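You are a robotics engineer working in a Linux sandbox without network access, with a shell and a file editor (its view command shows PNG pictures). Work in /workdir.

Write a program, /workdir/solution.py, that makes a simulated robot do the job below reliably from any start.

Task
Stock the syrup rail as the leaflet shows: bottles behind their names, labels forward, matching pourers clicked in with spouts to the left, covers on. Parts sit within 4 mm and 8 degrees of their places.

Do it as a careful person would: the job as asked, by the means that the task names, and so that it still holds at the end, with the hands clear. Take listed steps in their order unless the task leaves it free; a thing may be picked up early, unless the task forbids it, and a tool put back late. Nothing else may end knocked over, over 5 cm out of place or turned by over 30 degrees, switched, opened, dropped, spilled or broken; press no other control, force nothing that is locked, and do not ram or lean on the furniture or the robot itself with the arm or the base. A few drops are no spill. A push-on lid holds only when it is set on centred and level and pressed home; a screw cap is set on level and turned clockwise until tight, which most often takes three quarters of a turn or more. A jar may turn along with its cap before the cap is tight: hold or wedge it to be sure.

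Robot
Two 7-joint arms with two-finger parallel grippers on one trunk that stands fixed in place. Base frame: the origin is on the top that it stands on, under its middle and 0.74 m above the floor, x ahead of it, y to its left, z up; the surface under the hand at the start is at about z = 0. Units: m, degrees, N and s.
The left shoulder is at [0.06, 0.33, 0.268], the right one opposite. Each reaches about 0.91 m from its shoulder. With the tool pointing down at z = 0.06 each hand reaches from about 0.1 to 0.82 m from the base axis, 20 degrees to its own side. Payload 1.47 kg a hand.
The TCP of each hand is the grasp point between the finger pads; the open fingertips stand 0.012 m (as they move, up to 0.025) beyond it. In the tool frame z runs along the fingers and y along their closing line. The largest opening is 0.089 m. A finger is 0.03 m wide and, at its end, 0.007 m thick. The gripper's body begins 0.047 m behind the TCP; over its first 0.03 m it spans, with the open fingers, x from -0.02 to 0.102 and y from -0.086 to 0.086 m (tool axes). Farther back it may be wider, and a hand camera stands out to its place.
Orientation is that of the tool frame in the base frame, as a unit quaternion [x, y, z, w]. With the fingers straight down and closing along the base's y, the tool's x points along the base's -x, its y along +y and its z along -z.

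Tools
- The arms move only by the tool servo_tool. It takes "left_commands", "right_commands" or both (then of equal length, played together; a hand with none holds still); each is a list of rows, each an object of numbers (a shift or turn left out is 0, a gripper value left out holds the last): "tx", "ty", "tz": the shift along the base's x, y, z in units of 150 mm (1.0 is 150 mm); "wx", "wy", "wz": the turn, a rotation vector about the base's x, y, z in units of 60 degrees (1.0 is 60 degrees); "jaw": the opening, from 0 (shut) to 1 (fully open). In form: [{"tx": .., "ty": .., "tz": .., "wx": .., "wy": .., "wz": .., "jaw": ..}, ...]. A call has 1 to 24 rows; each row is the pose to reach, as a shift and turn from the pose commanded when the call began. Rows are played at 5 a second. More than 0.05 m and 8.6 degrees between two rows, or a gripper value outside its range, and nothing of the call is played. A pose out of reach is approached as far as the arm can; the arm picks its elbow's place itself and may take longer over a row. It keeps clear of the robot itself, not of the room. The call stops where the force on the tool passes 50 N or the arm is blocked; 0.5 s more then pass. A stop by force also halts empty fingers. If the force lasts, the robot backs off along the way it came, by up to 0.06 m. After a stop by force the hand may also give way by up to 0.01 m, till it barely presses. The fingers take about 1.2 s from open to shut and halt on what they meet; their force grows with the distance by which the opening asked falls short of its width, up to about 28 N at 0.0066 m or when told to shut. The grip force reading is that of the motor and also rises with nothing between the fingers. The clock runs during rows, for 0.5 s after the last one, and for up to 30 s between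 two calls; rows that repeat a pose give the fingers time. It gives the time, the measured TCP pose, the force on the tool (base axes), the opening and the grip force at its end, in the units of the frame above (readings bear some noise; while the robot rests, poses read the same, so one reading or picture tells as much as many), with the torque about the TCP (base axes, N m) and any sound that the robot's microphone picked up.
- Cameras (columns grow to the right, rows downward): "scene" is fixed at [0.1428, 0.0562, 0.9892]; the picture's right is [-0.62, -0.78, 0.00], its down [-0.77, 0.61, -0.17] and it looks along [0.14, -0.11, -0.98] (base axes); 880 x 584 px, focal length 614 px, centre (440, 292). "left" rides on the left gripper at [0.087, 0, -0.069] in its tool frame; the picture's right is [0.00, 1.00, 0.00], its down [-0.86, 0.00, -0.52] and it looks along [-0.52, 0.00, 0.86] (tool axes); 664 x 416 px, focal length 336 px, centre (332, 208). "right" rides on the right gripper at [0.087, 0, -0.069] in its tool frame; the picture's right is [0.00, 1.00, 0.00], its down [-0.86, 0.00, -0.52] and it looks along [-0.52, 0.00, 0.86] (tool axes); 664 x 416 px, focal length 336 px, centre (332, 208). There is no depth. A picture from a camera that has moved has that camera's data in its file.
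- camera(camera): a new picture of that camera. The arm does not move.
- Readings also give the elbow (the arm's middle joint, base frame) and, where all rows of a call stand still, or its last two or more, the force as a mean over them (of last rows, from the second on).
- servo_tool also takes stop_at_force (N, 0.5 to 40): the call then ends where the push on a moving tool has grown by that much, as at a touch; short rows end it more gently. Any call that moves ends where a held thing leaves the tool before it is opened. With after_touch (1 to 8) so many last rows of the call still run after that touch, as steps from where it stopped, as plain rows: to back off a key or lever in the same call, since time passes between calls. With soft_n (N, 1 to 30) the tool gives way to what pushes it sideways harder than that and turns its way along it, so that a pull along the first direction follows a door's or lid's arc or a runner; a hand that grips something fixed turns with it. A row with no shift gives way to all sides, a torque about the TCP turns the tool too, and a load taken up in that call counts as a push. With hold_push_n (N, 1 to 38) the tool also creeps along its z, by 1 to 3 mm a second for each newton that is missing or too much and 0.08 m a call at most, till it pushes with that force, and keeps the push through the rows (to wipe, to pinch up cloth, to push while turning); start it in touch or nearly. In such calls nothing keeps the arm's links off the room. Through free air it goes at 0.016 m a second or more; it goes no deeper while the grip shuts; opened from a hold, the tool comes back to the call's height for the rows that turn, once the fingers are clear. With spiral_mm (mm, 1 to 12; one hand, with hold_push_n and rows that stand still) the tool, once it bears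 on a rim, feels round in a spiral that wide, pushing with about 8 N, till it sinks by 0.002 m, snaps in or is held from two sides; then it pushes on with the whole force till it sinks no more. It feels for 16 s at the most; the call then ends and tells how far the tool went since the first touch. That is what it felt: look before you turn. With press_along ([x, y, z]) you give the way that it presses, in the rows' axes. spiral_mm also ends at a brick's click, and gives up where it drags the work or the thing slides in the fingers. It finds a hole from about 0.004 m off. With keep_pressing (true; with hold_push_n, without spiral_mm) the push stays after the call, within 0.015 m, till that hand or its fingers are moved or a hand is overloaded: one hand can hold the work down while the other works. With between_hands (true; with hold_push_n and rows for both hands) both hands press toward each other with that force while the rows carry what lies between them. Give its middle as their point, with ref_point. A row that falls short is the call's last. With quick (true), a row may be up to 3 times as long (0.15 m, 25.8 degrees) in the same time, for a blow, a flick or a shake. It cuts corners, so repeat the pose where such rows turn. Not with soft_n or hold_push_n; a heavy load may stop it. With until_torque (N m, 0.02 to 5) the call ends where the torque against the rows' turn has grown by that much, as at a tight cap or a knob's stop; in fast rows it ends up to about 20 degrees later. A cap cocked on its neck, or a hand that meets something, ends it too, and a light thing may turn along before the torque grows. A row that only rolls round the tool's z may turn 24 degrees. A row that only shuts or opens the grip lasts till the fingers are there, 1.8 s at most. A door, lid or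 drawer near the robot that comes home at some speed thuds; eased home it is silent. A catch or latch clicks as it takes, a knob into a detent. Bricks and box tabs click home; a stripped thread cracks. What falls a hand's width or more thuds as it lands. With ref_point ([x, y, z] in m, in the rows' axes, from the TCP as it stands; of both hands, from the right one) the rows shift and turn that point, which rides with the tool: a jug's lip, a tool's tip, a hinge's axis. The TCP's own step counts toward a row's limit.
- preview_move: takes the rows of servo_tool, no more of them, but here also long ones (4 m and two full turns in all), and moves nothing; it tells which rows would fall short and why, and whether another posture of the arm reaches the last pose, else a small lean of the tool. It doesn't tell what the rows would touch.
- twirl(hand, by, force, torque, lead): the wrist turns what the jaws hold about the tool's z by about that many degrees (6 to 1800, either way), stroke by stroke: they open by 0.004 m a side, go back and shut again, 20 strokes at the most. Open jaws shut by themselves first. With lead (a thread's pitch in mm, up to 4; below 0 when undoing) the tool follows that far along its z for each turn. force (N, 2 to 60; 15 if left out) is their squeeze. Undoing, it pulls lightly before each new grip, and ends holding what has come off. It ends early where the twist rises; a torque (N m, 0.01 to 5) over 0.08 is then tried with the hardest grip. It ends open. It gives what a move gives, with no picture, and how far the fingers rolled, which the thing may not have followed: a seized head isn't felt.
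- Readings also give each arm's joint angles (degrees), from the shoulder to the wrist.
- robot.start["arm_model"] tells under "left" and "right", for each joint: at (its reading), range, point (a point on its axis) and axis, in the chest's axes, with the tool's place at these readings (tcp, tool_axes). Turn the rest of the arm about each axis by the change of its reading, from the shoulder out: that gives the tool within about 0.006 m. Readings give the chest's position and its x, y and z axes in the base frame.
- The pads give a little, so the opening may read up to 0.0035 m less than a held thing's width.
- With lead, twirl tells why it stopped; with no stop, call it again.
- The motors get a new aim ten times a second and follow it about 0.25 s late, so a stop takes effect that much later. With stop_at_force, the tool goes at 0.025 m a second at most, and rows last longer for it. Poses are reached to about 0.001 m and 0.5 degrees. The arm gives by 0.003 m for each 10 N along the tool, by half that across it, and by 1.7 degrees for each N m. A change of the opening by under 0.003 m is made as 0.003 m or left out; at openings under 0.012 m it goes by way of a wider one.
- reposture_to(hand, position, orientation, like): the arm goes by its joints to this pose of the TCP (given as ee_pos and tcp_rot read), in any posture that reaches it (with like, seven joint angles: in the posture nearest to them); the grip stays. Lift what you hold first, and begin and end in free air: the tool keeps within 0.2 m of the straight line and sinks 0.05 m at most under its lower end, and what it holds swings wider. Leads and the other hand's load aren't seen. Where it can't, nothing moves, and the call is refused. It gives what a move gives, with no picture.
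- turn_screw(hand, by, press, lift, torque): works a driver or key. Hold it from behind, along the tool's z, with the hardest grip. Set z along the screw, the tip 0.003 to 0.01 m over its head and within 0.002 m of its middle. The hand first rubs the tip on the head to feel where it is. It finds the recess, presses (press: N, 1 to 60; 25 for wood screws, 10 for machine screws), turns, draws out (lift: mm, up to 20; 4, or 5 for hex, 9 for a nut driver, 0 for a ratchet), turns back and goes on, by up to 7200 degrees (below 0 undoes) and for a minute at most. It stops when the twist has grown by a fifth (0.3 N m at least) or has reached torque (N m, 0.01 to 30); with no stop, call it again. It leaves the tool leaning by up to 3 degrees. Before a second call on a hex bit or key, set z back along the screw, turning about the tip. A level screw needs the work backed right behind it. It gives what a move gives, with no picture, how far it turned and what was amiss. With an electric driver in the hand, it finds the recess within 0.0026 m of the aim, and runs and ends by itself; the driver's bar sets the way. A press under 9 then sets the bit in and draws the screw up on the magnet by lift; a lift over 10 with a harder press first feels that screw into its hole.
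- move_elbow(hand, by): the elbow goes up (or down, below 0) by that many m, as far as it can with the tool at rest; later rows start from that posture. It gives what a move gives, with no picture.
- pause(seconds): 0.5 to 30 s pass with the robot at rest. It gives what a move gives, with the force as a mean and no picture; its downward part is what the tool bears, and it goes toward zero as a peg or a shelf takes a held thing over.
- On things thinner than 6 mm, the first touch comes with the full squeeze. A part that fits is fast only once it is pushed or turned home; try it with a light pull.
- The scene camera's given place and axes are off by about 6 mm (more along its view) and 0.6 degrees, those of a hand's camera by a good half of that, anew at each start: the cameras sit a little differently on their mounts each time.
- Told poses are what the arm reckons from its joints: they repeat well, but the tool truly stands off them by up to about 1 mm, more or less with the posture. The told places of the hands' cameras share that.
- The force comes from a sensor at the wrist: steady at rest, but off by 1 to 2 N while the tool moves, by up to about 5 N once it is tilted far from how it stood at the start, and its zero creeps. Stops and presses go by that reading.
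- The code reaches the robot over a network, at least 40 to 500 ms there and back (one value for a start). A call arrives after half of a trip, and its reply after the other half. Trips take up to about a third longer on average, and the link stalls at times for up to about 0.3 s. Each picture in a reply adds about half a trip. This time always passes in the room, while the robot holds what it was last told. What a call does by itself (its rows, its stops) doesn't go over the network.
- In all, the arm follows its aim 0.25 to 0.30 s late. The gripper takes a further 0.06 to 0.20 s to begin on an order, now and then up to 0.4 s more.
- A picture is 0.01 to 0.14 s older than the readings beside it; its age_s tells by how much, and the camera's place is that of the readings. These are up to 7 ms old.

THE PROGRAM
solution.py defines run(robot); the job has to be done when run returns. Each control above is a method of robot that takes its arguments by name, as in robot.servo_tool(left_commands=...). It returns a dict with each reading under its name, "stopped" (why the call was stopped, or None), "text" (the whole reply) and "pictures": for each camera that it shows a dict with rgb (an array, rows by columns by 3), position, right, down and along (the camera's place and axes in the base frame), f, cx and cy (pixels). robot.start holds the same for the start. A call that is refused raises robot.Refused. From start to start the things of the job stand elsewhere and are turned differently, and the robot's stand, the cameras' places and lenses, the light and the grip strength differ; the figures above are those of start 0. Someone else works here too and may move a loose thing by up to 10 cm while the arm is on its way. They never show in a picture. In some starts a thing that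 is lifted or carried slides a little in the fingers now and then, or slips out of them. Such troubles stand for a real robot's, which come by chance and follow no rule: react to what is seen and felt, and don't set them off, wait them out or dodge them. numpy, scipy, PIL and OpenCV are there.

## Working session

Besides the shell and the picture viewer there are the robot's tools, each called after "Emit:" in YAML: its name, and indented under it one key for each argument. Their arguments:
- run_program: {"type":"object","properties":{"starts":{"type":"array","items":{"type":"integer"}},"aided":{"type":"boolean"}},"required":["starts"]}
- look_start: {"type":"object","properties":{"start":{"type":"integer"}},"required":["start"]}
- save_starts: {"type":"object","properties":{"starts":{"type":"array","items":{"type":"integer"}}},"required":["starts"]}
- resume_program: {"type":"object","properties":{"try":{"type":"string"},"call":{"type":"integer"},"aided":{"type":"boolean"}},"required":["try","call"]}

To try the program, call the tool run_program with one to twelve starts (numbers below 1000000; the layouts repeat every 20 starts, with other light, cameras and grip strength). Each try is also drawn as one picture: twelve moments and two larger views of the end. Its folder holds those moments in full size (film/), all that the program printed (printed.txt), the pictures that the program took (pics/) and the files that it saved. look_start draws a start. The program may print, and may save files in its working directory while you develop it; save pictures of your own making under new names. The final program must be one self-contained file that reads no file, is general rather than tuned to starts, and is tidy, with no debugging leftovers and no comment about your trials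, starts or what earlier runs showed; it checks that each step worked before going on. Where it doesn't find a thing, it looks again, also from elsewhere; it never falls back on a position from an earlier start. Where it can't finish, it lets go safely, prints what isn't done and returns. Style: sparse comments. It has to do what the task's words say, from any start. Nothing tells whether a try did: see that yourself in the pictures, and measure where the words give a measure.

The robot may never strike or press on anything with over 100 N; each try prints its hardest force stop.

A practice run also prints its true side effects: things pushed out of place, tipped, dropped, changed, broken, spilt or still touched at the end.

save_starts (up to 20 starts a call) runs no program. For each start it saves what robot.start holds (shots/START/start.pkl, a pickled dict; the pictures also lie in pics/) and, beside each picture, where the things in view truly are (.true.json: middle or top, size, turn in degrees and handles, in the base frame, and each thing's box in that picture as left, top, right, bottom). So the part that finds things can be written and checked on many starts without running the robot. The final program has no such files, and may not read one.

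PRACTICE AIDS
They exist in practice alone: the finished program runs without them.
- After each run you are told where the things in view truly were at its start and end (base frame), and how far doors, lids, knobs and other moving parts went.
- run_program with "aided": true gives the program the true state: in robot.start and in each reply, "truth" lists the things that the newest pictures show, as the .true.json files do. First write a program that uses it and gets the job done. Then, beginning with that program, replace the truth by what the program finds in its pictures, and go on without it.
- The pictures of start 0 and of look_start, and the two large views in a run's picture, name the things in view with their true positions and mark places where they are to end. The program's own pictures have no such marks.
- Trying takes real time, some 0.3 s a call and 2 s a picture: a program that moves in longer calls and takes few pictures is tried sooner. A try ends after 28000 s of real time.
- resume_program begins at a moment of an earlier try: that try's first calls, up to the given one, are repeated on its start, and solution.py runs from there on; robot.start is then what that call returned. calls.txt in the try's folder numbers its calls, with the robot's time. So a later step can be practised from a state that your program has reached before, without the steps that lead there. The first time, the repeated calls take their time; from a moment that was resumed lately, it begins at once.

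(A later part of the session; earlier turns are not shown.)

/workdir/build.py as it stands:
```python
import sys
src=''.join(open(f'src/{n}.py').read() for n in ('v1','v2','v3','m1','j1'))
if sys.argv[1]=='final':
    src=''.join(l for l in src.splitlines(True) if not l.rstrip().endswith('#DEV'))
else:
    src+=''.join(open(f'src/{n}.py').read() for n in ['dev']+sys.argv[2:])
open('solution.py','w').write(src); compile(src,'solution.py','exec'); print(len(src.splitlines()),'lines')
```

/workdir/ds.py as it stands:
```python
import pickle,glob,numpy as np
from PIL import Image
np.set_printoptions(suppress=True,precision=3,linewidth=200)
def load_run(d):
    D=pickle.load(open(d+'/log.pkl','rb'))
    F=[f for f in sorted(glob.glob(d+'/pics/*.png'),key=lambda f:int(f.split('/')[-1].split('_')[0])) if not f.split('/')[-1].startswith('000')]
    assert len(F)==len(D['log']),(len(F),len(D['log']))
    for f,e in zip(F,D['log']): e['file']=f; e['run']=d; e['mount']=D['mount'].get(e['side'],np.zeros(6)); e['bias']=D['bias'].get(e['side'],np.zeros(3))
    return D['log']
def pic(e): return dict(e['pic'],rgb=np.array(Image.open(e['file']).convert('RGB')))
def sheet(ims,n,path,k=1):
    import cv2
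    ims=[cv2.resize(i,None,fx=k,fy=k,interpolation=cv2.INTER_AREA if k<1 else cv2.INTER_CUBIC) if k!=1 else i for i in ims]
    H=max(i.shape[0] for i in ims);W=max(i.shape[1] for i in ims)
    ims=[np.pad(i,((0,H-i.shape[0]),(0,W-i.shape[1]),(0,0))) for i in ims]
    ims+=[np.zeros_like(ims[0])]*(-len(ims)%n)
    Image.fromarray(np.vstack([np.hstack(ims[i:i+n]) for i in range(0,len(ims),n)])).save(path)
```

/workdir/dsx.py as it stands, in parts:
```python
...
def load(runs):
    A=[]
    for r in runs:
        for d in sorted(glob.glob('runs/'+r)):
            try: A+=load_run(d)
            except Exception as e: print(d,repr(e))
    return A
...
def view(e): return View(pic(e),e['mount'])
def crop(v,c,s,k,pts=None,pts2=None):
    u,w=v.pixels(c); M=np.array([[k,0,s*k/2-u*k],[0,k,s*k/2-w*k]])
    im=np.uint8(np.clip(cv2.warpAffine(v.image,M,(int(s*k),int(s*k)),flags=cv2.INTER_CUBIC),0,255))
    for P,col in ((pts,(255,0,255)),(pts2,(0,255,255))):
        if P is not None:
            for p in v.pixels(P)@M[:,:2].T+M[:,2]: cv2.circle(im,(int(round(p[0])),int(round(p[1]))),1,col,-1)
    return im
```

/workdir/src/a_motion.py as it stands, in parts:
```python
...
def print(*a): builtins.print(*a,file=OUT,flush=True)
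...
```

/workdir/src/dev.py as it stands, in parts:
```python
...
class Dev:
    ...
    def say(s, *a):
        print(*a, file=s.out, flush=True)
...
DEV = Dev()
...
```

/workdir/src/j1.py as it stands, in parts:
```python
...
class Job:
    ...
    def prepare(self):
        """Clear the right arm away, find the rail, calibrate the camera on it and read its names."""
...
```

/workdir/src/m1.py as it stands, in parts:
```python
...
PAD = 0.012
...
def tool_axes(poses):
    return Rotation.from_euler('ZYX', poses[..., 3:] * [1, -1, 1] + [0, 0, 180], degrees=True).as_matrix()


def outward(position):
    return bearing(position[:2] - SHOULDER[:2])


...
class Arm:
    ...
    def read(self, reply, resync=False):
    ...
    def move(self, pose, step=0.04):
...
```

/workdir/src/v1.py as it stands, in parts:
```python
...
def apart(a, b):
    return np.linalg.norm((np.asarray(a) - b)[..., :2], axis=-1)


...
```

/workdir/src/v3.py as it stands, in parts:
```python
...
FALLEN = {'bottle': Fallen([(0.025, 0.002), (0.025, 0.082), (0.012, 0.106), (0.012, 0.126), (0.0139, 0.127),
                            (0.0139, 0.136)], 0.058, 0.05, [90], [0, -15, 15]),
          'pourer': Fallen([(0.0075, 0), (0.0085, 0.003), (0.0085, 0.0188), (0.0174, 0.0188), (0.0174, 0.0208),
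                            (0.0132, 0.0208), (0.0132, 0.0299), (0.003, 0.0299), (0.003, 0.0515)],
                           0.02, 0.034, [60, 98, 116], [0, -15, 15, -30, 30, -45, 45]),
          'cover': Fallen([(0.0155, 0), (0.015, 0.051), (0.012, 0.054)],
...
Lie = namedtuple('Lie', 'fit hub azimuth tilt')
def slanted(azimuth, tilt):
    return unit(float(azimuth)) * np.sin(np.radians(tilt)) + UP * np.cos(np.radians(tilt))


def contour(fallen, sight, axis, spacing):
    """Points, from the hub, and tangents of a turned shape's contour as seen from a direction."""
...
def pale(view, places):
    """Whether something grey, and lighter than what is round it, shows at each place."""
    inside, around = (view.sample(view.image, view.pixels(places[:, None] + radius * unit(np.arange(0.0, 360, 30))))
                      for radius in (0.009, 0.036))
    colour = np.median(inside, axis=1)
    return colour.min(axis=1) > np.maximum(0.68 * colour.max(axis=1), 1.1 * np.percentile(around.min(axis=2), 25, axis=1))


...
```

```bash
cd /workdir; awk '/== pourer grenadine/{p=1} p' runs/029_start241/log.txt | cut -c1-260 | sed -n 1,48p; echo; awk '/== cover violet/{p=1} p' runs/029_start244/log.txt | cut -c1-260 | sed -n 1,60p
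```

```text
== pourer grenadine 457.4 call 287
  survey ['grenadine 0.91 e0', 'mint 0.90 e0', 'violet 0.86 e0']
    observe  #58 c293 h-76 l0 fit 0.91 [316.089 179.848  15.144] err [-0.   0.1 -0.9] tilt 0
    observe  #59 c296 h-30 l0 fit 0.90 [316.039 179.827  15.569] err [-0.1  0.1 -0.4] tilt 0
    choose [  0.316   0.18    0.116 -30.393   0.      0.   ] wish -30 room 16 []
    around   #60 c300 h-30 l0 fit 0.83 [316.283 179.792  15.568] err [ 0.2  0.1 -0.4] tilt 0
      ! 306 servo_tool ['heard: thud']
DROPPED pourer 0.2 0 call 307
   test drop
    SHOT 310 [([0.309, -0.085, 0.022], -141.0, 116)]
== pourer grenadine 491.2 call 310
  survey ['mint 0.69 e2']
  fallen? [(0.73, array([ 0.3  , -0.091])), (0.54, array([ 0.3  , -0.087]))]
    lie #64 c319 fit 0.69 [ 0.297 -0.094  0.029] az 34 tilt 116 true 116 err [-0.676 -0.801  0.193]
  right [ 0.297 -0.094  0.035 34.137  5.     0.   ] [  0.259  -0.13    0.034 -80.043  61.      0.   ] 0.052 1 5
    gripped 0.0349 [ 0.297 -0.093  0.034]
    rested 0.0349 [ 0.259 -0.13   0.031]
      j7 [-95.5, 1.7, 160.2, 111.0, -176.4, -31.1, 176.4]
SETBACK the arm fell short width 0.0461 [  0.263  -0.126   0.274 -64.862  39.518  -2.12 ]
      j7 [-95.4, 1.7, 160.1, 111.1, -176.5, -31.0, 176.4]
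SETBACK the pourer was not found standing width 0.0461 [  0.263  -0.126   0.274 -64.862  39.518  -2.12 ]
      j7 [-95.4, 1.7, 160.1, 111.1, -176.5, -31.0, 176.4]
SETBACK the pourer was not found standing width 0.0461 [  0.263  -0.126   0.274 -64.862  39.518  -2.12 ]
      j7 [-95.4, 1.7, 160.1, 111.1, -176.5, -31.0, 176.4]
SETBACK the pourer was not found standing width 0.0461 [  0.263  -0.126   0.274 -64.862  39.518  -2.12 ]
      j7 [-95.4, 1.7, 160.1, 111.1, -176.5, -31.0, 176.4]
SETBACK the pourer was not found standing width 0.0461 [  0.263  -0.126   0.274 -64.862  39.518  -2.12 ]
      j7 [-95.4, 1.7, 160.1, 111.1, -176.5, -31.0, 176.4]
SETBACK the pourer was not found standing width 0.0461 [  0.263  -0.126   0.274 -64.862  39.518  -2.12 ]
      j7 [-95.4, 1.7, 160.1, 111.1, -176.5, -31.0, 176.4]
SETBACK the pourer was not found standing width 0.0461 [  0.263  -0.126   0.274 -64.862  39.518  -2.12 ]
      j7 [-95.4, 1.7, 160.1, 111.1, -176.5, -31.0, 176.4]
SETBACK the pourer was not found standing width 0.0461 [  0.263  -0.126   0.274 -64.862  39.518  -2.12 ]
      j7 [-95.4, 1.7, 160.1, 111.1, -176.5, -31.0, 176.4]
FAILED the pourer was not found standing
FINAL rail [0.4, -0.055, 0.037] -90.0 time 585.1 calls 422
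FINAL small honey bottle 1 104 [0.02, 0.156] yaw 2 tilt 0
FINAL dust cover -97 -266 [0.012, 0.066] yaw -33 tilt 0
FINAL small grenadine bottle -1 35 [0.02, 0.156] yaw -1 tilt 0
FINAL dust cover -78 -196 [0.012, 0.066] yaw 0 tilt 0
FINAL small mint bottle 1 -35 [0.02, 0.156] yaw -3 tilt 0
FINAL dust cover -20 -260 [0.012, 0.066] yaw 0 tilt 0
FINAL small violet bottle 1 -106 [0.02, 0.156] yaw 2 tilt 0
FINAL dust cover -8 -196 [0.012, 0.066] yaw 0 tilt 0
FINAL yellow pourer 1 104 [0.138, 0.208] yaw -2 tilt 0
FINAL red pourer -139 -93 [0.002, 0.069] yaw -2 tilt 60
FINAL green pourer 32 235 [0.016, 0.086] yaw -60 tilt 0
FINAL purple pourer -142 235 [0.016, 0.086] yaw 130 tilt 0

== cover violet 1312.1 call 919
  survey []
  fallen? [(0.66, array([0.221, 0.258])), (0.59, array([0.295, 0.354])), (0.58, array([0.293, 0.348])), (0.56, array([0.223, 0.222])), (0.53, array([0.185, 0.408])), (0.51, array([0.188, 0.408]))]
    lie #173 c928 fit 0.18 [0.209 0.259 0.037] az 11 tilt 91 true 0 err [-191.577  257.164 -149.439]
    lie #175 c934 fit 0.34 [0.313 0.372 0.02 ] az 176 tilt 91 true 0 err [ -87.652  370.451 -166.477]
  right [  0.313   0.372   0.026 161.357   0.      0.   ] [  0.26   -0.104   0.033 -94.895   0.      0.   ] 0.058 1 5
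    gripped 0.0 [0.313 0.372 0.025]
    rested 0.0 [0.313 0.372 0.025]
   what has fallen is not in the fingers
    SHOT 947 [([0.4, -0.14, 0.186], 125.0, 0), ([0.294, -0.158, 0.029], -8.0, 91), ([0.401, -0.071, 0.186], -80.0, 0), ([0.4, 0.001, 0.186], -110.0, 0)]
== cover violet 1361.5 call 947
  survey []
  fallen? [(0.66, array([0.221, 0.263])), (0.6, array([0.295, 0.358])), (0.57, array([0.292, 0.348])), (0.55, array([0.223, 0.222])), (0.46, array([0.153, 0.124])), (0.5, array([0.447, 0.191]))]
    lie #179 c957 fit 0.21 [0.21  0.256 0.037] az 4 tilt 91 true 0 err [-190.684  253.854 -149.396]
    lie #181 c963 fit 0.35 [0.307 0.374 0.018] az 1 tilt 91 true 0 err [ -93.629  371.733 -168.043]
  right [  0.31    0.374   0.023   1.314 -30.      0.   ] [  0.259  -0.099   0.042 -79.895  61.      0.   ] 0.052 1 3
    gripped 0.0 [0.309 0.373 0.023]
    rested 0.0 [0.309 0.373 0.023]
SETBACK what has fallen is not in the fingers width 0.0464 [  0.31    0.374   0.15    1.314 -30.      0.   ]
  survey []
  fallen? [(0.66, array([0.223, 0.258])), (0.59, array([0.297, 0.354])), (0.57, array([0.224, 0.228])), (0.58, array([0.294, 0.348])), (0.52, array([0.164, 0.408])), (0.52, array([0.188, 0.408]))]
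    lie #186 c985 fit 0.19 [0.232 0.247 0.034] az -2 tilt 91 true 0 err [-168.103  245.232 -151.553]
    lie #188 c991 fit 0.22 [0.279 0.359 0.036] az 170 tilt 102.0249837148706 true 0 err [-121.233  357.579 -150.361]
  survey []
  fallen? [(0.55, array([ 0.162, -0.255])), (0.55, array([ 0.162, -0.255])), (0.38, array([0.341, 0.189])), (0.38, array([ 0.17 , -0.379])), (0.33, array([ 0.163, -0.353])), (0.33, array([0.36 , 0.066]))]
  survey []
  fallen? [(0.57, array([ 0.343, -0.567])), (0.54, array([ 0.16 , -0.246])), (0.53, array([ 0.491, -0.315])), (0.53, array([ 0.491, -0.315])), (0.53, array([ 0.491, -0.315])), (0.5, array([ 0.343, -0.553]))]
  survey []
  fallen? [(0.48, array([ 0.492, -0.425])), (0.48, array([ 0.493, -0.425])), (0.45, array([ 0.466, -0.011])), (0.44, array([ 0.452, -0.364])), (0.46, array([0.428, 0.082])), (0.44, array([ 0.164, -0.294]))]
  survey []
  fallen? [(0.56, array([ 0.159, -0.249])), (0.59, array([ 0.068, -0.226])), (0.47, array([ 0.164, -0.252])), (0.41, array([ 0.237, -0.406])), (0.36, array([ 0.405, -0.113])), (0.38, array([ 0.262, -0.406]))]
  survey []
  fallen? [(0.48, array([0.528, 0.315])), (0.53, array([0.165, 0.401])), (0.53, array([0.369, 0.408])), (0.53, array([0.369, 0.408])), (0.5, array([0.148, 0.276])), (0.51, array([0.178, 0.203]))]
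  survey []
  fallen? [(0.44, array([ 0.162, -0.244])), (0.4, array([0.489, 0.111])), (0.44, array([0.153, 0.143])), (0.42, array([0.468, 0.408])), (0.35, array([0.488, 0.108])), (0.36, array([0.384, 0.071]))]
  survey []
  fallen? [(0.37, array([ 0.511, -0.425])), (0.35, array([ 0.492, -0.425])), (0.4, array([0.294, 0.405])), (0.35, array([0.411, 0.328])), (0.34, array([0.487, 0.231])), (0.37, array([0.489, 0.09 ]))]
SETBACK the cover was not found standing width 0.0464 [   0.26   -0.06    0.39 -170.      0.      0.  ]
  survey []
  fallen? [(0.66, array([0.22 , 0.256])), (0.58, array([0.293, 0.354])), (0.57, array([0.222, 0.226])), (0.56, array([0.29 , 0.345])), (0.52, array([0.161, 0.408])), (0.46, array([0.151, 0.122]))]
    lie #200 c1026 fit 0.22 [0.217 0.243 0.048] az -9 tilt 81.53881729420925 true 0 err [-183.271  241.712 -138.463]
    lie #202 c1032 fit 0.34 [0.309 0.371 0.021] az -4 tilt 91 true 0 err [ -91.292  369.241 -165.046]
  right [  0.312   0.371   0.026  -3.9   -30.      0.   ] [  0.259  -0.099   0.042 -79.895  61.      0.   ] 0.052 1 3
    gripped 0.0 [0.312 0.37  0.025]
    rested 0.0 [0.312 0.37  0.025]
SETBACK what has fallen is not in the fingers width 0.0456 [  0.312   0.371   0.15   -3.9   -30.      0.   ]
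  survey []
  fallen? [(0.65, array([0.223, 0.258])), (0.6, array([0.295, 0.352])), (0.57, array([0.293, 0.345])), (0.56, array([0.224, 0.228])), (0.51, array([0.164, 0.408])), (0.5, array([0.188, 0.408]))]
    lie #207 c1054 fit 0.23 [0.236 0.248 0.003] az -4 tilt 91 true 0 err [-164.385  245.864 -183.291]
    lie #209 c1060 fit 0.16 [0.312 0.345 0.021] az 1 tilt 91 true 0 err [ -88.572  343.405 -164.964]
  survey []
  fallen? [(0.52, array([ 0.162, -0.255])), (0.52, array([ 0.162, -0.255])), (0.38, array([0.342, 0.189])), (0.38, array([ 0.17 , -0.379])), (0.34, array([ 0.17 , -0.354])), (0.34, array([0.36 , 0.066]))]
  survey []
  fallen? [(0.58, array([ 0.341, -0.562])), (0.56, array([ 0.16 , -0.246])), (0.52, array([ 0.49 , -0.314])), (0.52, array([ 0.49 , -0.314])), (0.55, array([ 0.34 , -0.556])), (0.52, array([ 0.49 , -0.314]))]
  survey []
  fallen? [(0.49, array([ 0.49 , -0.424])), (0.53, array([ 0.521, -0.374])), (0.46, array([ 0.164, -0.294])), (0.44, array([ 0.162, -0.316])), (0.46, array([0.428, 0.082])), (0.42, array([ 0.45 , -0.365]))]
  survey []
  fallen? [(0.55, array([ 0.159, -0.248])), (0.44, array([ 0.167, -0.252])), (0.36, array([ 0.405, -0.113])), (0.39, array([ 0.239, -0.406])), (0.38, array([ 0.248, -0.406])), (0.38, array([ 0.169, -0.375]))]
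  survey []
  fallen? [(0.51, array([0.17 , 0.401])), (0.48, array([0.516, 0.287])), (0.52, array([0.372, 0.408])), (0.52, array([0.372, 0.408])), (0.46, array([0.485, 0.224])), (0.45, array([0.182, 0.203]))]
```

```bash
cd /workdir; cat > t.py <<'EOF'
from dsx import *
A=load(['029_start244','029_start243','029_start245'])
E=[e for e in A if e['tag']=='lie' and e['shape']=='cover']
ims=[];seen=[]
for a,b in zip(E[::2],E[1::2]):
    l=Lie(*a['lie']); F=FALLEN[a['shape']]
    if any(apart(l.hub,s)<.02 and r==a['run'] for s,r in seen) or l.fit<.27: continue
    seen.append((l.hub,a['run']))
    for e in (a,b):
        v=view(e); im=crop(v,l.hub,260,1,l.hub+contour(F,v.position-l.hub,slanted(l.azimuth,l.tilt),F.girth/20)[0])
        cv2.putText(im,'%.2f %d'%(l.fit,pale(v,l.hub[None])[0]),(5,15),0,.5,(0,255,255),1); ims.append(im)
sheet(ims,6,'v/a.png')
EOF
python3 t.py; awk '/== cover mint/{p=1} p' runs/029_start244/log.txt | grep -v 'fallen?' | cut -c1-200 | sed -n 1,40p
```

```text
== cover mint 1147.6 call 807
  survey []
    lie #150 c817 fit 0.31 [0.195 0.373 0.022] az 179 tilt 91 true 0 err [-204.899  371.603 -163.653]
    lie #152 c823 fit 0.29 [0.175 0.388 0.029] az 0 tilt 91 true 0 err [-225.021  386.165 -157.281]
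    lie #154 c831 fit 0.22 [0.255 0.223 0.036] az -2 tilt 91 true 0 err [-144.81   221.679 -150.495]
    lie #156 c837 fit 0.29 [0.317 0.306 0.018] az 178 tilt 91 true 0 err [ -83.411  304.607 -167.855]
  survey [' 0.85 e1']
    observe  #158 c843 h-33 l16 fit 0.91 [ 310.151 -364.195   12.348] err [-0.1  0.   0.3] tilt 0
    observe  #159 c846 h-70 l12 fit 0.89 [ 310.268 -364.156   11.76 ] err [-0.   0.1 -0.2] tilt 0
    choose [  0.31   -0.364   0.096 -70.174  12.      0.   ] wish -70 room 68 []
    around   #160 c850 h-70 l12 fit 0.89 [ 310.498 -364.236   11.76 ] err [ 0.2 -0.  -0.2] tilt 0
      ! 857 servo_tool ['heard: thud']
DROPPED cover 0.17 10 call 858
   test drop
    SHOT 861 [([0.258, -0.093, 0.029], 3.0, 91), ([0.294, -0.158, 0.029], -8.0, 91), ([0.401, -0.071, 0.186], -80.0, 0), ([0.4, 0.001, 0.186], -110.0, 0)]
== cover mint 1219.7 call 861
  survey []
    lie #164 c870 fit 0.57 [ 0.257 -0.094  0.03 ] az 91 tilt 91 true 91 err [-1.017 -1.668  0.928]
  right [  0.257  -0.088   0.034 -88.918  65.      0.   ] [  0.261  -0.102   0.044  70.105 -26.      0.   ] 0.052 1 5
      j7 [33.6, 18.3, 15.5, 150.4, 136.3, 52.8, -175.0]
      j7 [33.5, 18.3, 15.6, 150.4, 136.3, 52.7, -175.0]
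    gripped 0.0313 [ 0.257 -0.089  0.034]
    rested 0.0313 [ 0.261 -0.102  0.046]
  survey [' 0.91 e1']
    observe  #166 c894 h-111 l0 fit 0.88 [ 259.587 -107.473   11.967] err [ 0.3 -1.3 -0. ] tilt 0
    observe  #167 c897 h-25 l0 fit 0.83 [ 259.348 -107.373   12.213] err [ 0.1 -1.2  0.2] tilt 0
    choose [  0.259  -0.107   0.096 -65.497   0.      0.   ] wish -65 room 27 []
    around   #168 c901 h-65 l0 fit 0.86 [ 259.462 -107.049   12.214] err [ 0.2 -0.8  0.2] tilt 0
    choose [  0.401  -0.141   0.272 -54.101   0.      0.   ] wish -54 room 23 []
    low [  0.259  -0.107   0.121 -65.497   0.      0.   ]
    low [  0.28   -0.107   0.121 -63.264   0.      0.   ]
    low [  0.28   -0.141   0.121 -64.932   0.      0.   ]
    route [ 0.401 -0.141] 0.24
    held     #169 c912 h-54 l0 fit 0.76 [ 401.831 -140.522  232.9  ] err [ 0.5 -0.3 -0.1] tilt 0
    slide est [0.364 0.885 0.   ] true [-0.199  0.626  0.1  ] tilt 0
    target [-0.431  0.993] 0.87 shift [-1.415  0.641]
    down True 0.5 0.0 0.0332
    covered 0.67
== cover violet 1312.1 call 919
  survey []
```

View /workdir/v/a.png

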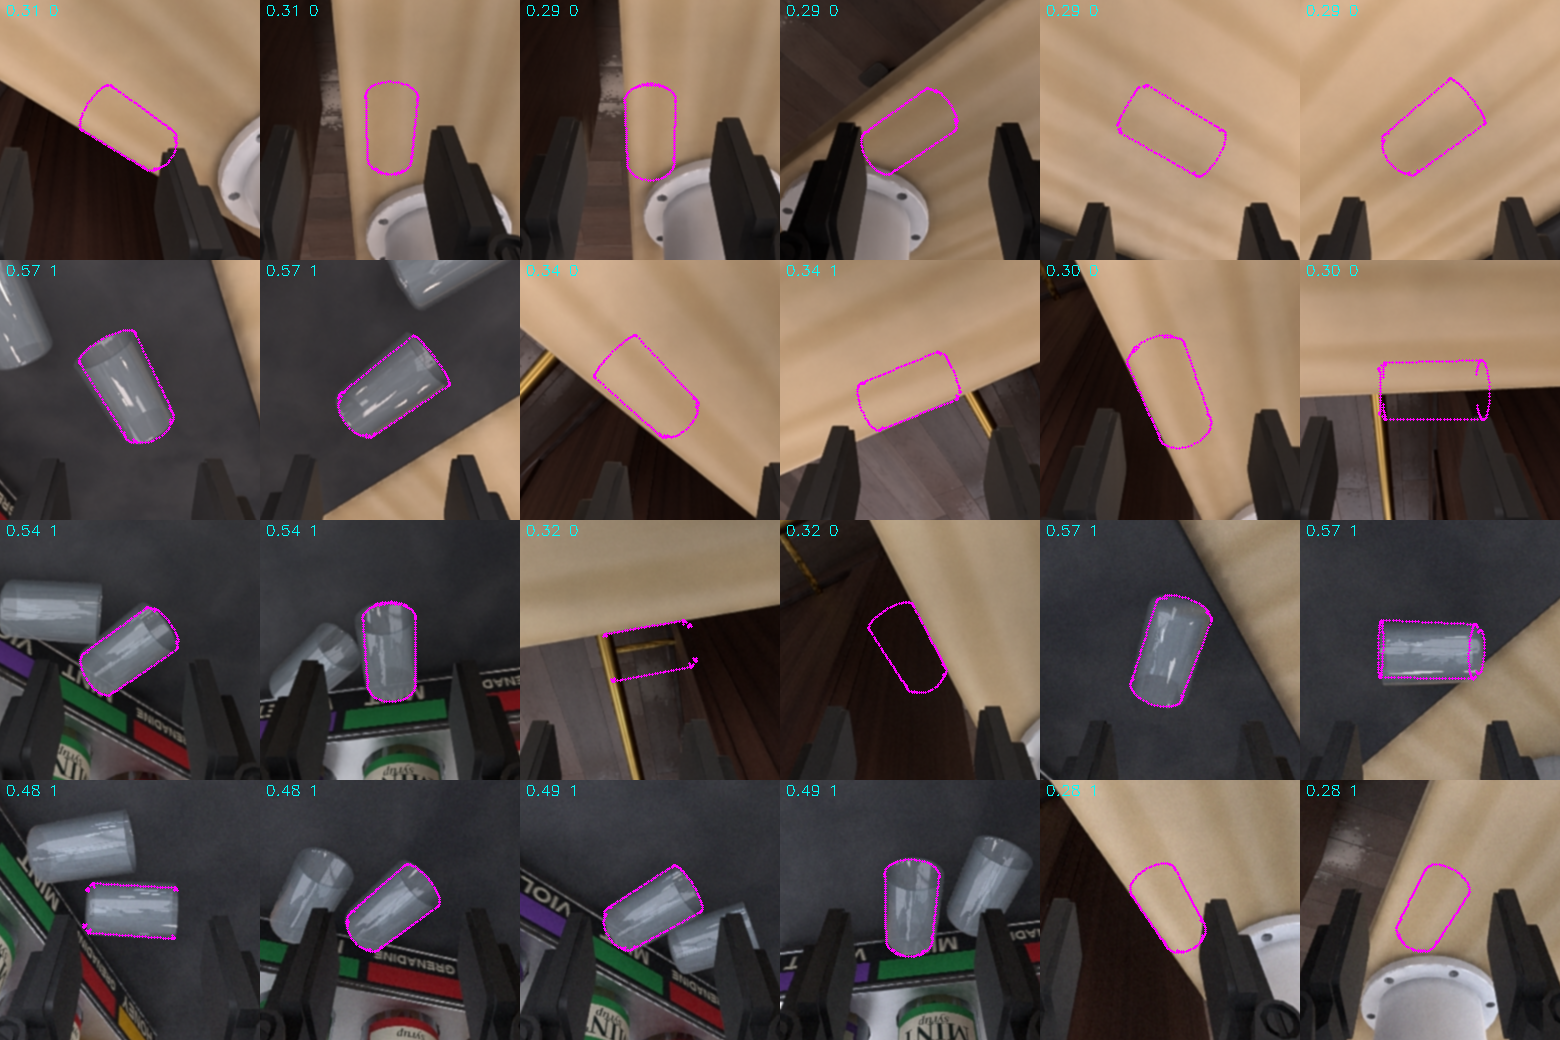

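```bash
cd /workdir; cat > src/x_t.py <<'EOF'


def _run(robot):
    job = Job(robot); arm = job.arm
    job.prepare()
    def J(tag):
        r = robot.pause(seconds=0.5); DEV.say(tag, arm.pose, r['left_joint angles'], r['left_elbow'])
        return np.array(r['left_joint angles'])
    spot = np.array([0.26, -0.1])
    for twist in (0, -8, -15, -30, -50, 15, 30, 50):
        h = outward(spot) + twist
        DEV.say('twist', twist)
        try:
            arm.move(np.r_[spot, 0.3, h, 0, 0]); J('start')
            arm.move(np.r_[spot, 0.3, h, 44, 0]); J('  44')
            arm.move(np.r_[spot, 0.2, h, 63, 0]); J('  63')
            arm.move(np.r_[spot, 0.3, h + 50, 0, 0]); j = J('  back')
        except Setback as s:
            DEV.say('SETBACK', s); j = J('  stuck')
        if abs(j[4]) > 60:
            pose = np.array([0.3, 0.05, 0.39, -50, 0, 0]); ax = tool_axes(pose)
            try:
                r = robot.reposture_to(hand='left', position=(pose[:3] - PAD * ax[:, 2]).tolist(), orientation=Rotation.from_matrix(ax).as_quat().tolist(), like=[40, -20, 0, 115, 0, 85, 0])
                arm.read(r, resync=True); J('  reposture')
            except robot.Refused as e: DEV.say('refused', e)
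EOF
python3 build.py dev x_t; python3 - <<'EOF'
import pickle
print(pickle.load(open('runs/029_start244/state_cover_violet.pkl','rb'))['things'])
import glob
D=pickle.load(open(glob.glob('shots/*/start.pkl')[0],'rb')); print(D['arm_model']['left']['range'])
EOF
```

```text
1439 lines
[('cover', None, array([ 0.28158011, -0.15679263,  0.0119999 ]))]
[[-175.0, 175.0], [-116.0, 118.0], [-175.0, 175.0], [-3.0, 181.0], [-175.0, 175.0], [-95.0, 178.0], [-175.0, 175.0]]
```

Emit:
run_program:
  starts: [241]
  aided: true

```text
start 241: the program ran to its end; ended at 186 s after 88 calls; force stops 0; side effects: none; picture: runs/030_start241/film.png
truly, at the start (base frame, m): small honey bottle middle [0.253, -0.097, 0.08], turned -50.0 degrees; dust cover middle [0.303, -0.321, 0.039], turned -123.0 degrees; small grenadine bottle middle [0.261, -0.18, 0.08], turned -115.0 degrees; dust cover middle [0.322, -0.251, 0.039], turned -90.0 degrees; small mint bottle middle [0.261, 0.07, 0.08], turned -75.0 degrees; dust cover middle [0.38, -0.315, 0.039], turned -90.0 degrees; small violet bottle middle [0.251, -0.013, 0.08], turned -140.0 degrees; dust cover middle [0.392, -0.251, 0.039], turned -90.0 degrees; yellow pourer middle [0.374, 0.18, 0.051], turned -20.0 degrees; red pourer middle [0.316, 0.18, 0.051], turned 110.0 degrees; green pourer middle [0.432, 0.18, 0.051], turned -150.0 degrees; purple pourer middle [0.258, 0.18, 0.051], turned 40.0 degrees; pourer block middle [0.345, 0.18, 0.023], turned -90.0 degrees; syrup rail middle [0.4, -0.055, 0.037], turned -90.0 degrees; syrup leaflet middle [0.625, -0.055, 0.133], turned -90.0 degrees; black prep board middle [0.355, -0.055, 0.006], turned -90.0 degrees
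truly, at the end (base frame, m): small honey bottle middle [0.253, -0.097, 0.08], turned -50.0 degrees; dust cover middle [0.303, -0.321, 0.039], turned -123.0 degrees; small grenadine bottle middle [0.261, -0.18, 0.08], turned -115.0 degrees; dust cover middle [0.322, -0.251, 0.039], turned -90.0 degrees; small mint bottle middle [0.261, 0.07, 0.08], turned -75.0 degrees; dust cover middle [0.38, -0.315, 0.039], turned -90.0 degrees; small violet bottle middle [0.251, -0.013, 0.08], turned -140.0 degrees; dust cover middle [0.392, -0.251, 0.039], turned -90.0 degrees; yellow pourer middle [0.374, 0.18, 0.051], turned -20.0 degrees; red pourer middle [0.316, 0.18, 0.051], turned 110.0 degrees; green pourer middle [0.432, 0.18, 0.051], turned -150.0 degrees; purple pourer middle [0.258, 0.18, 0.051], turned 40.0 degrees; syrup rail middle [0.4, -0.055, 0.037], turned -90.0 degrees; black prep board middle [0.355, -0.055, 0.006], turned -90.0 degrees; pourer block middle [0.345, 0.18, 0.023], turned -90.0 degrees; syrup leaflet middle [0.625, -0.055, 0.133], turned -90.0 degrees
```

```bash
cd /workdir; cat runs/030*/log.txt | grep -v FINAL | cut -c1-200
```

```text
rail [ 0.398 -0.056  0.062] 0.04682504330039831 0.9617621531656229
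calib [1.893 0.928 0.434] [ 0.366 -0.278 -0.055] bias [ 0.163 -0.403  0.   ] turn 0.04 [0.96, 0.97, 0.97, 0.97] 32.8
  survey ['honey 0.70 e0', 'grenadine 0.67 e0', 'mint 0.63 e0', 'violet 0.68 e0']
  survey ['honey 0.81 e1', 'grenadine 0.83 e0', 'mint 0.85 e0', 'violet 0.79 e0']
  survey [' 0.83 e0', ' 0.79 e0', ' 0.71 e1', ' 0.71 e1']
twist 0
start [  0.26   -0.1     0.3   -65.056   0.      0.   ] [18.1, -1.5, 46.4, 104.3, 0.9, 76.8, -1.1] [0.0753, 0.2851, 0.5619]
  44 [  0.26   -0.1     0.3   -65.056  44.      0.   ] [33.7, -31.9, 32.8, 147.4, 43.7, 20.0, -32.1] [-0.0529, 0.3719, 0.5399]
  63 [  0.26   -0.1     0.2   -65.056  63.      0.   ] [130.7, -2.6, -64.4, 166.3, 3.1, -48.1, -3.6] [0.09, 0.2922, 0.5619]
  back [  0.26   -0.1     0.3   -15.056   0.      0.   ] [62.2, 34.2, 6.1, 56.0, 176.5, -90.0, -127.8] [0.152, 0.1441, 0.4811]
  reposture [  0.3     0.05    0.39  -49.902   0.097  -0.208] [45.6, -19.3, 2.8, 107.7, 1.2, 91.5, -1.6] [0.025, 0.362, 0.562]
twist -8
start [  0.26   -0.1     0.3   -73.056   0.      0.   ] [52.7, -1.0, 12.4, 104.2, 0.0, 77.0, -8.0] [0.0789, 0.2871, 0.562]
  44 [  0.26   -0.1     0.3   -73.056  44.      0.   ] [61.7, -27.6, 3.6, 148.8, 24.2, 16.5, -28.2] [0.0149, 0.407, 0.5522]
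  63 [  0.26   -0.1     0.2   -73.056  63.      0.   ] [146.5, -22.5, -83.6, 166.1, 3.2, -45.0, -26.5] [0.1781, 0.3449, 0.5409]
  back [  0.26   -0.1     0.3   -23.056   0.      0.   ] [62.1, 34.0, 6.1, 56.3, 176.5, -89.9, -135.8] [0.1521, 0.1443, 0.4822]
  reposture [  0.3     0.05    0.39  -50.311   0.152  -0.055] [44.7, -19.5, 3.6, 107.9, 1.3, 91.4, -2.2] [0.023, 0.3622, 0.5619]
twist -15
start [  0.26   -0.1     0.3   -80.056   0.      0.   ] [52.3, -0.8, 12.7, 103.8, 0.2, 77.2, -14.9] [0.0799, 0.2861, 0.562]
  44 [  0.26   -0.1     0.3   -80.056  44.      0.   ] [64.9, -26.9, -1.3, 146.9, 32.3, 20.5, -42.7] [0.025, 0.4079, 0.5533]
  63 [  0.26   -0.1     0.2   -80.056  63.      0.   ] [147.9, -55.5, -77.7, 163.0, 32.0, -42.7, -74.9] [0.286, 0.4119, 0.4429]
  back [  0.26   -0.1     0.3   -30.056   0.      0.   ] [18.4, -1.6, 46.1, 104.3, 1.1, 76.7, 34.2] [0.0749, 0.2851, 0.5621]
twist -30
start [  0.26   -0.1     0.3   -95.056   0.      0.   ] [20.1, -1.6, 44.4, 104.4, 1.0, 76.6, -30.3] [0.0749, 0.2851, 0.5621]
  44 [  0.26   -0.1     0.3   -95.056  44.      0.   ] [31.2, -25.5, 22.1, 139.4, 58.8, 43.5, -77.9] [-0.0211, 0.356, 0.5529]
  63 [  0.26   -0.1     0.2   -95.056  63.      0.   ] [37.5, -13.4, 15.1, 150.7, 107.4, 41.5, -131.9] [0.037, 0.331, 0.565]
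  back [  0.26   -0.1     0.3   -45.056   0.      0.   ] [-4.1, -2.2, 68.1, 103.9, 2.0, 77.2, 18.6] [0.0721, 0.2819, 0.562]
twist -50
start [   0.26    -0.1      0.3   -115.056    0.       0.   ] [0.4, -2.1, 63.6, 104.2, 1.8, 76.9, -51.1] [0.072, 0.2829, 0.5619]
  44 [   0.26    -0.1      0.3   -115.056   44.       0.   ] [7.2, -19.8, 36.1, 129.6, 60.4, 65.6, -98.1] [-0.0031, 0.3071, 0.5579]
  63 [   0.26    -0.1      0.2   -115.056   63.       0.   ] [9.3, -4.5, 32.9, 141.4, 84.2, 60.7, -131.3] [0.0761, 0.2982, 0.564]
  back [  0.26   -0.1     0.3   -65.056   0.      0.   ] [-29.5, -23.9, 80.6, 103.5, 23.8, 81.3, -18.4] [-0.0111, 0.2299, 0.5391]
twist 15
start [  0.26   -0.1     0.3   -50.056   0.      0.   ] [-31.7, -27.4, 80.5, 102.7, 26.9, 83.2, -5.6] [-0.0208, 0.2189, 0.532]
  44 [  0.26   -0.1     0.3   -50.056  44.      0.   ] [6.5, -50.1, 57.4, 143.8, 58.8, 32.2, -22.8] [-0.1501, 0.31, 0.4781]
  63 [  0.26   -0.1     0.2   -50.056  63.      0.   ] [-3.1, -62.1, 86.1, 149.1, 140.7, 18.9, -76.8] [-0.194, 0.2641, 0.409]
  back [ 0.26  -0.1    0.3   -0.056  0.     0.   ] [-37.3, -41.6, 75.8, 101.4, 39.9, 90.6, 35.0] [-0.056, 0.1769, 0.4961]
twist 30
start [  0.26   -0.1     0.3   -35.056   0.      0.   ] [-34.6, -33.6, 78.8, 102.0, 33.0, 86.4, 4.9] [-0.0371, 0.2, 0.518]
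  44 [  0.26   -0.1     0.3   -35.056  44.      0.   ] [-1.6, -61.8, 64.1, 140.3, 54.2, 39.3, -1.5] [-0.1862, 0.276, 0.4269]
  63 [  0.26   -0.1     0.2   -35.056  63.      0.   ] [-5.4, -64.1, 96.5, 145.3, 109.6, 3.0, -30.5] [-0.1998, 0.2529, 0.3912]
  back [ 0.26  -0.1    0.3   14.944  0.     0.   ] [-38.6, -44.5, 74.5, 101.2, 42.8, 92.7, 47.8] [-0.0607, 0.1689, 0.4872]
twist 50
start [  0.26   -0.1     0.3   -15.056   0.      0.   ] [-36.2, -38.4, 76.9, 101.7, 37.3, 89.0, 21.7] [-0.0489, 0.187, 0.5048]
  44 [  0.26   -0.1     0.3   -15.056  44.      0.   ] [-10.2, -70.9, 67.4, 131.4, 44.8, 52.3, 24.2] [-0.1971, 0.2341, 0.383]
  63 [  0.26   -0.1     0.2   -15.056  63.      0.   ] [-4.0, -75.6, 91.5, 146.4, 39.7, 20.5, 49.1] [-0.2202, 0.258, 0.339]
  back [ 0.26  -0.1    0.3   34.944  0.     0.   ] [-33.6, -32.6, 78.7, 102.5, 32.0, 85.4, 75.5] [-0.0361, 0.2051, 0.5198]
```

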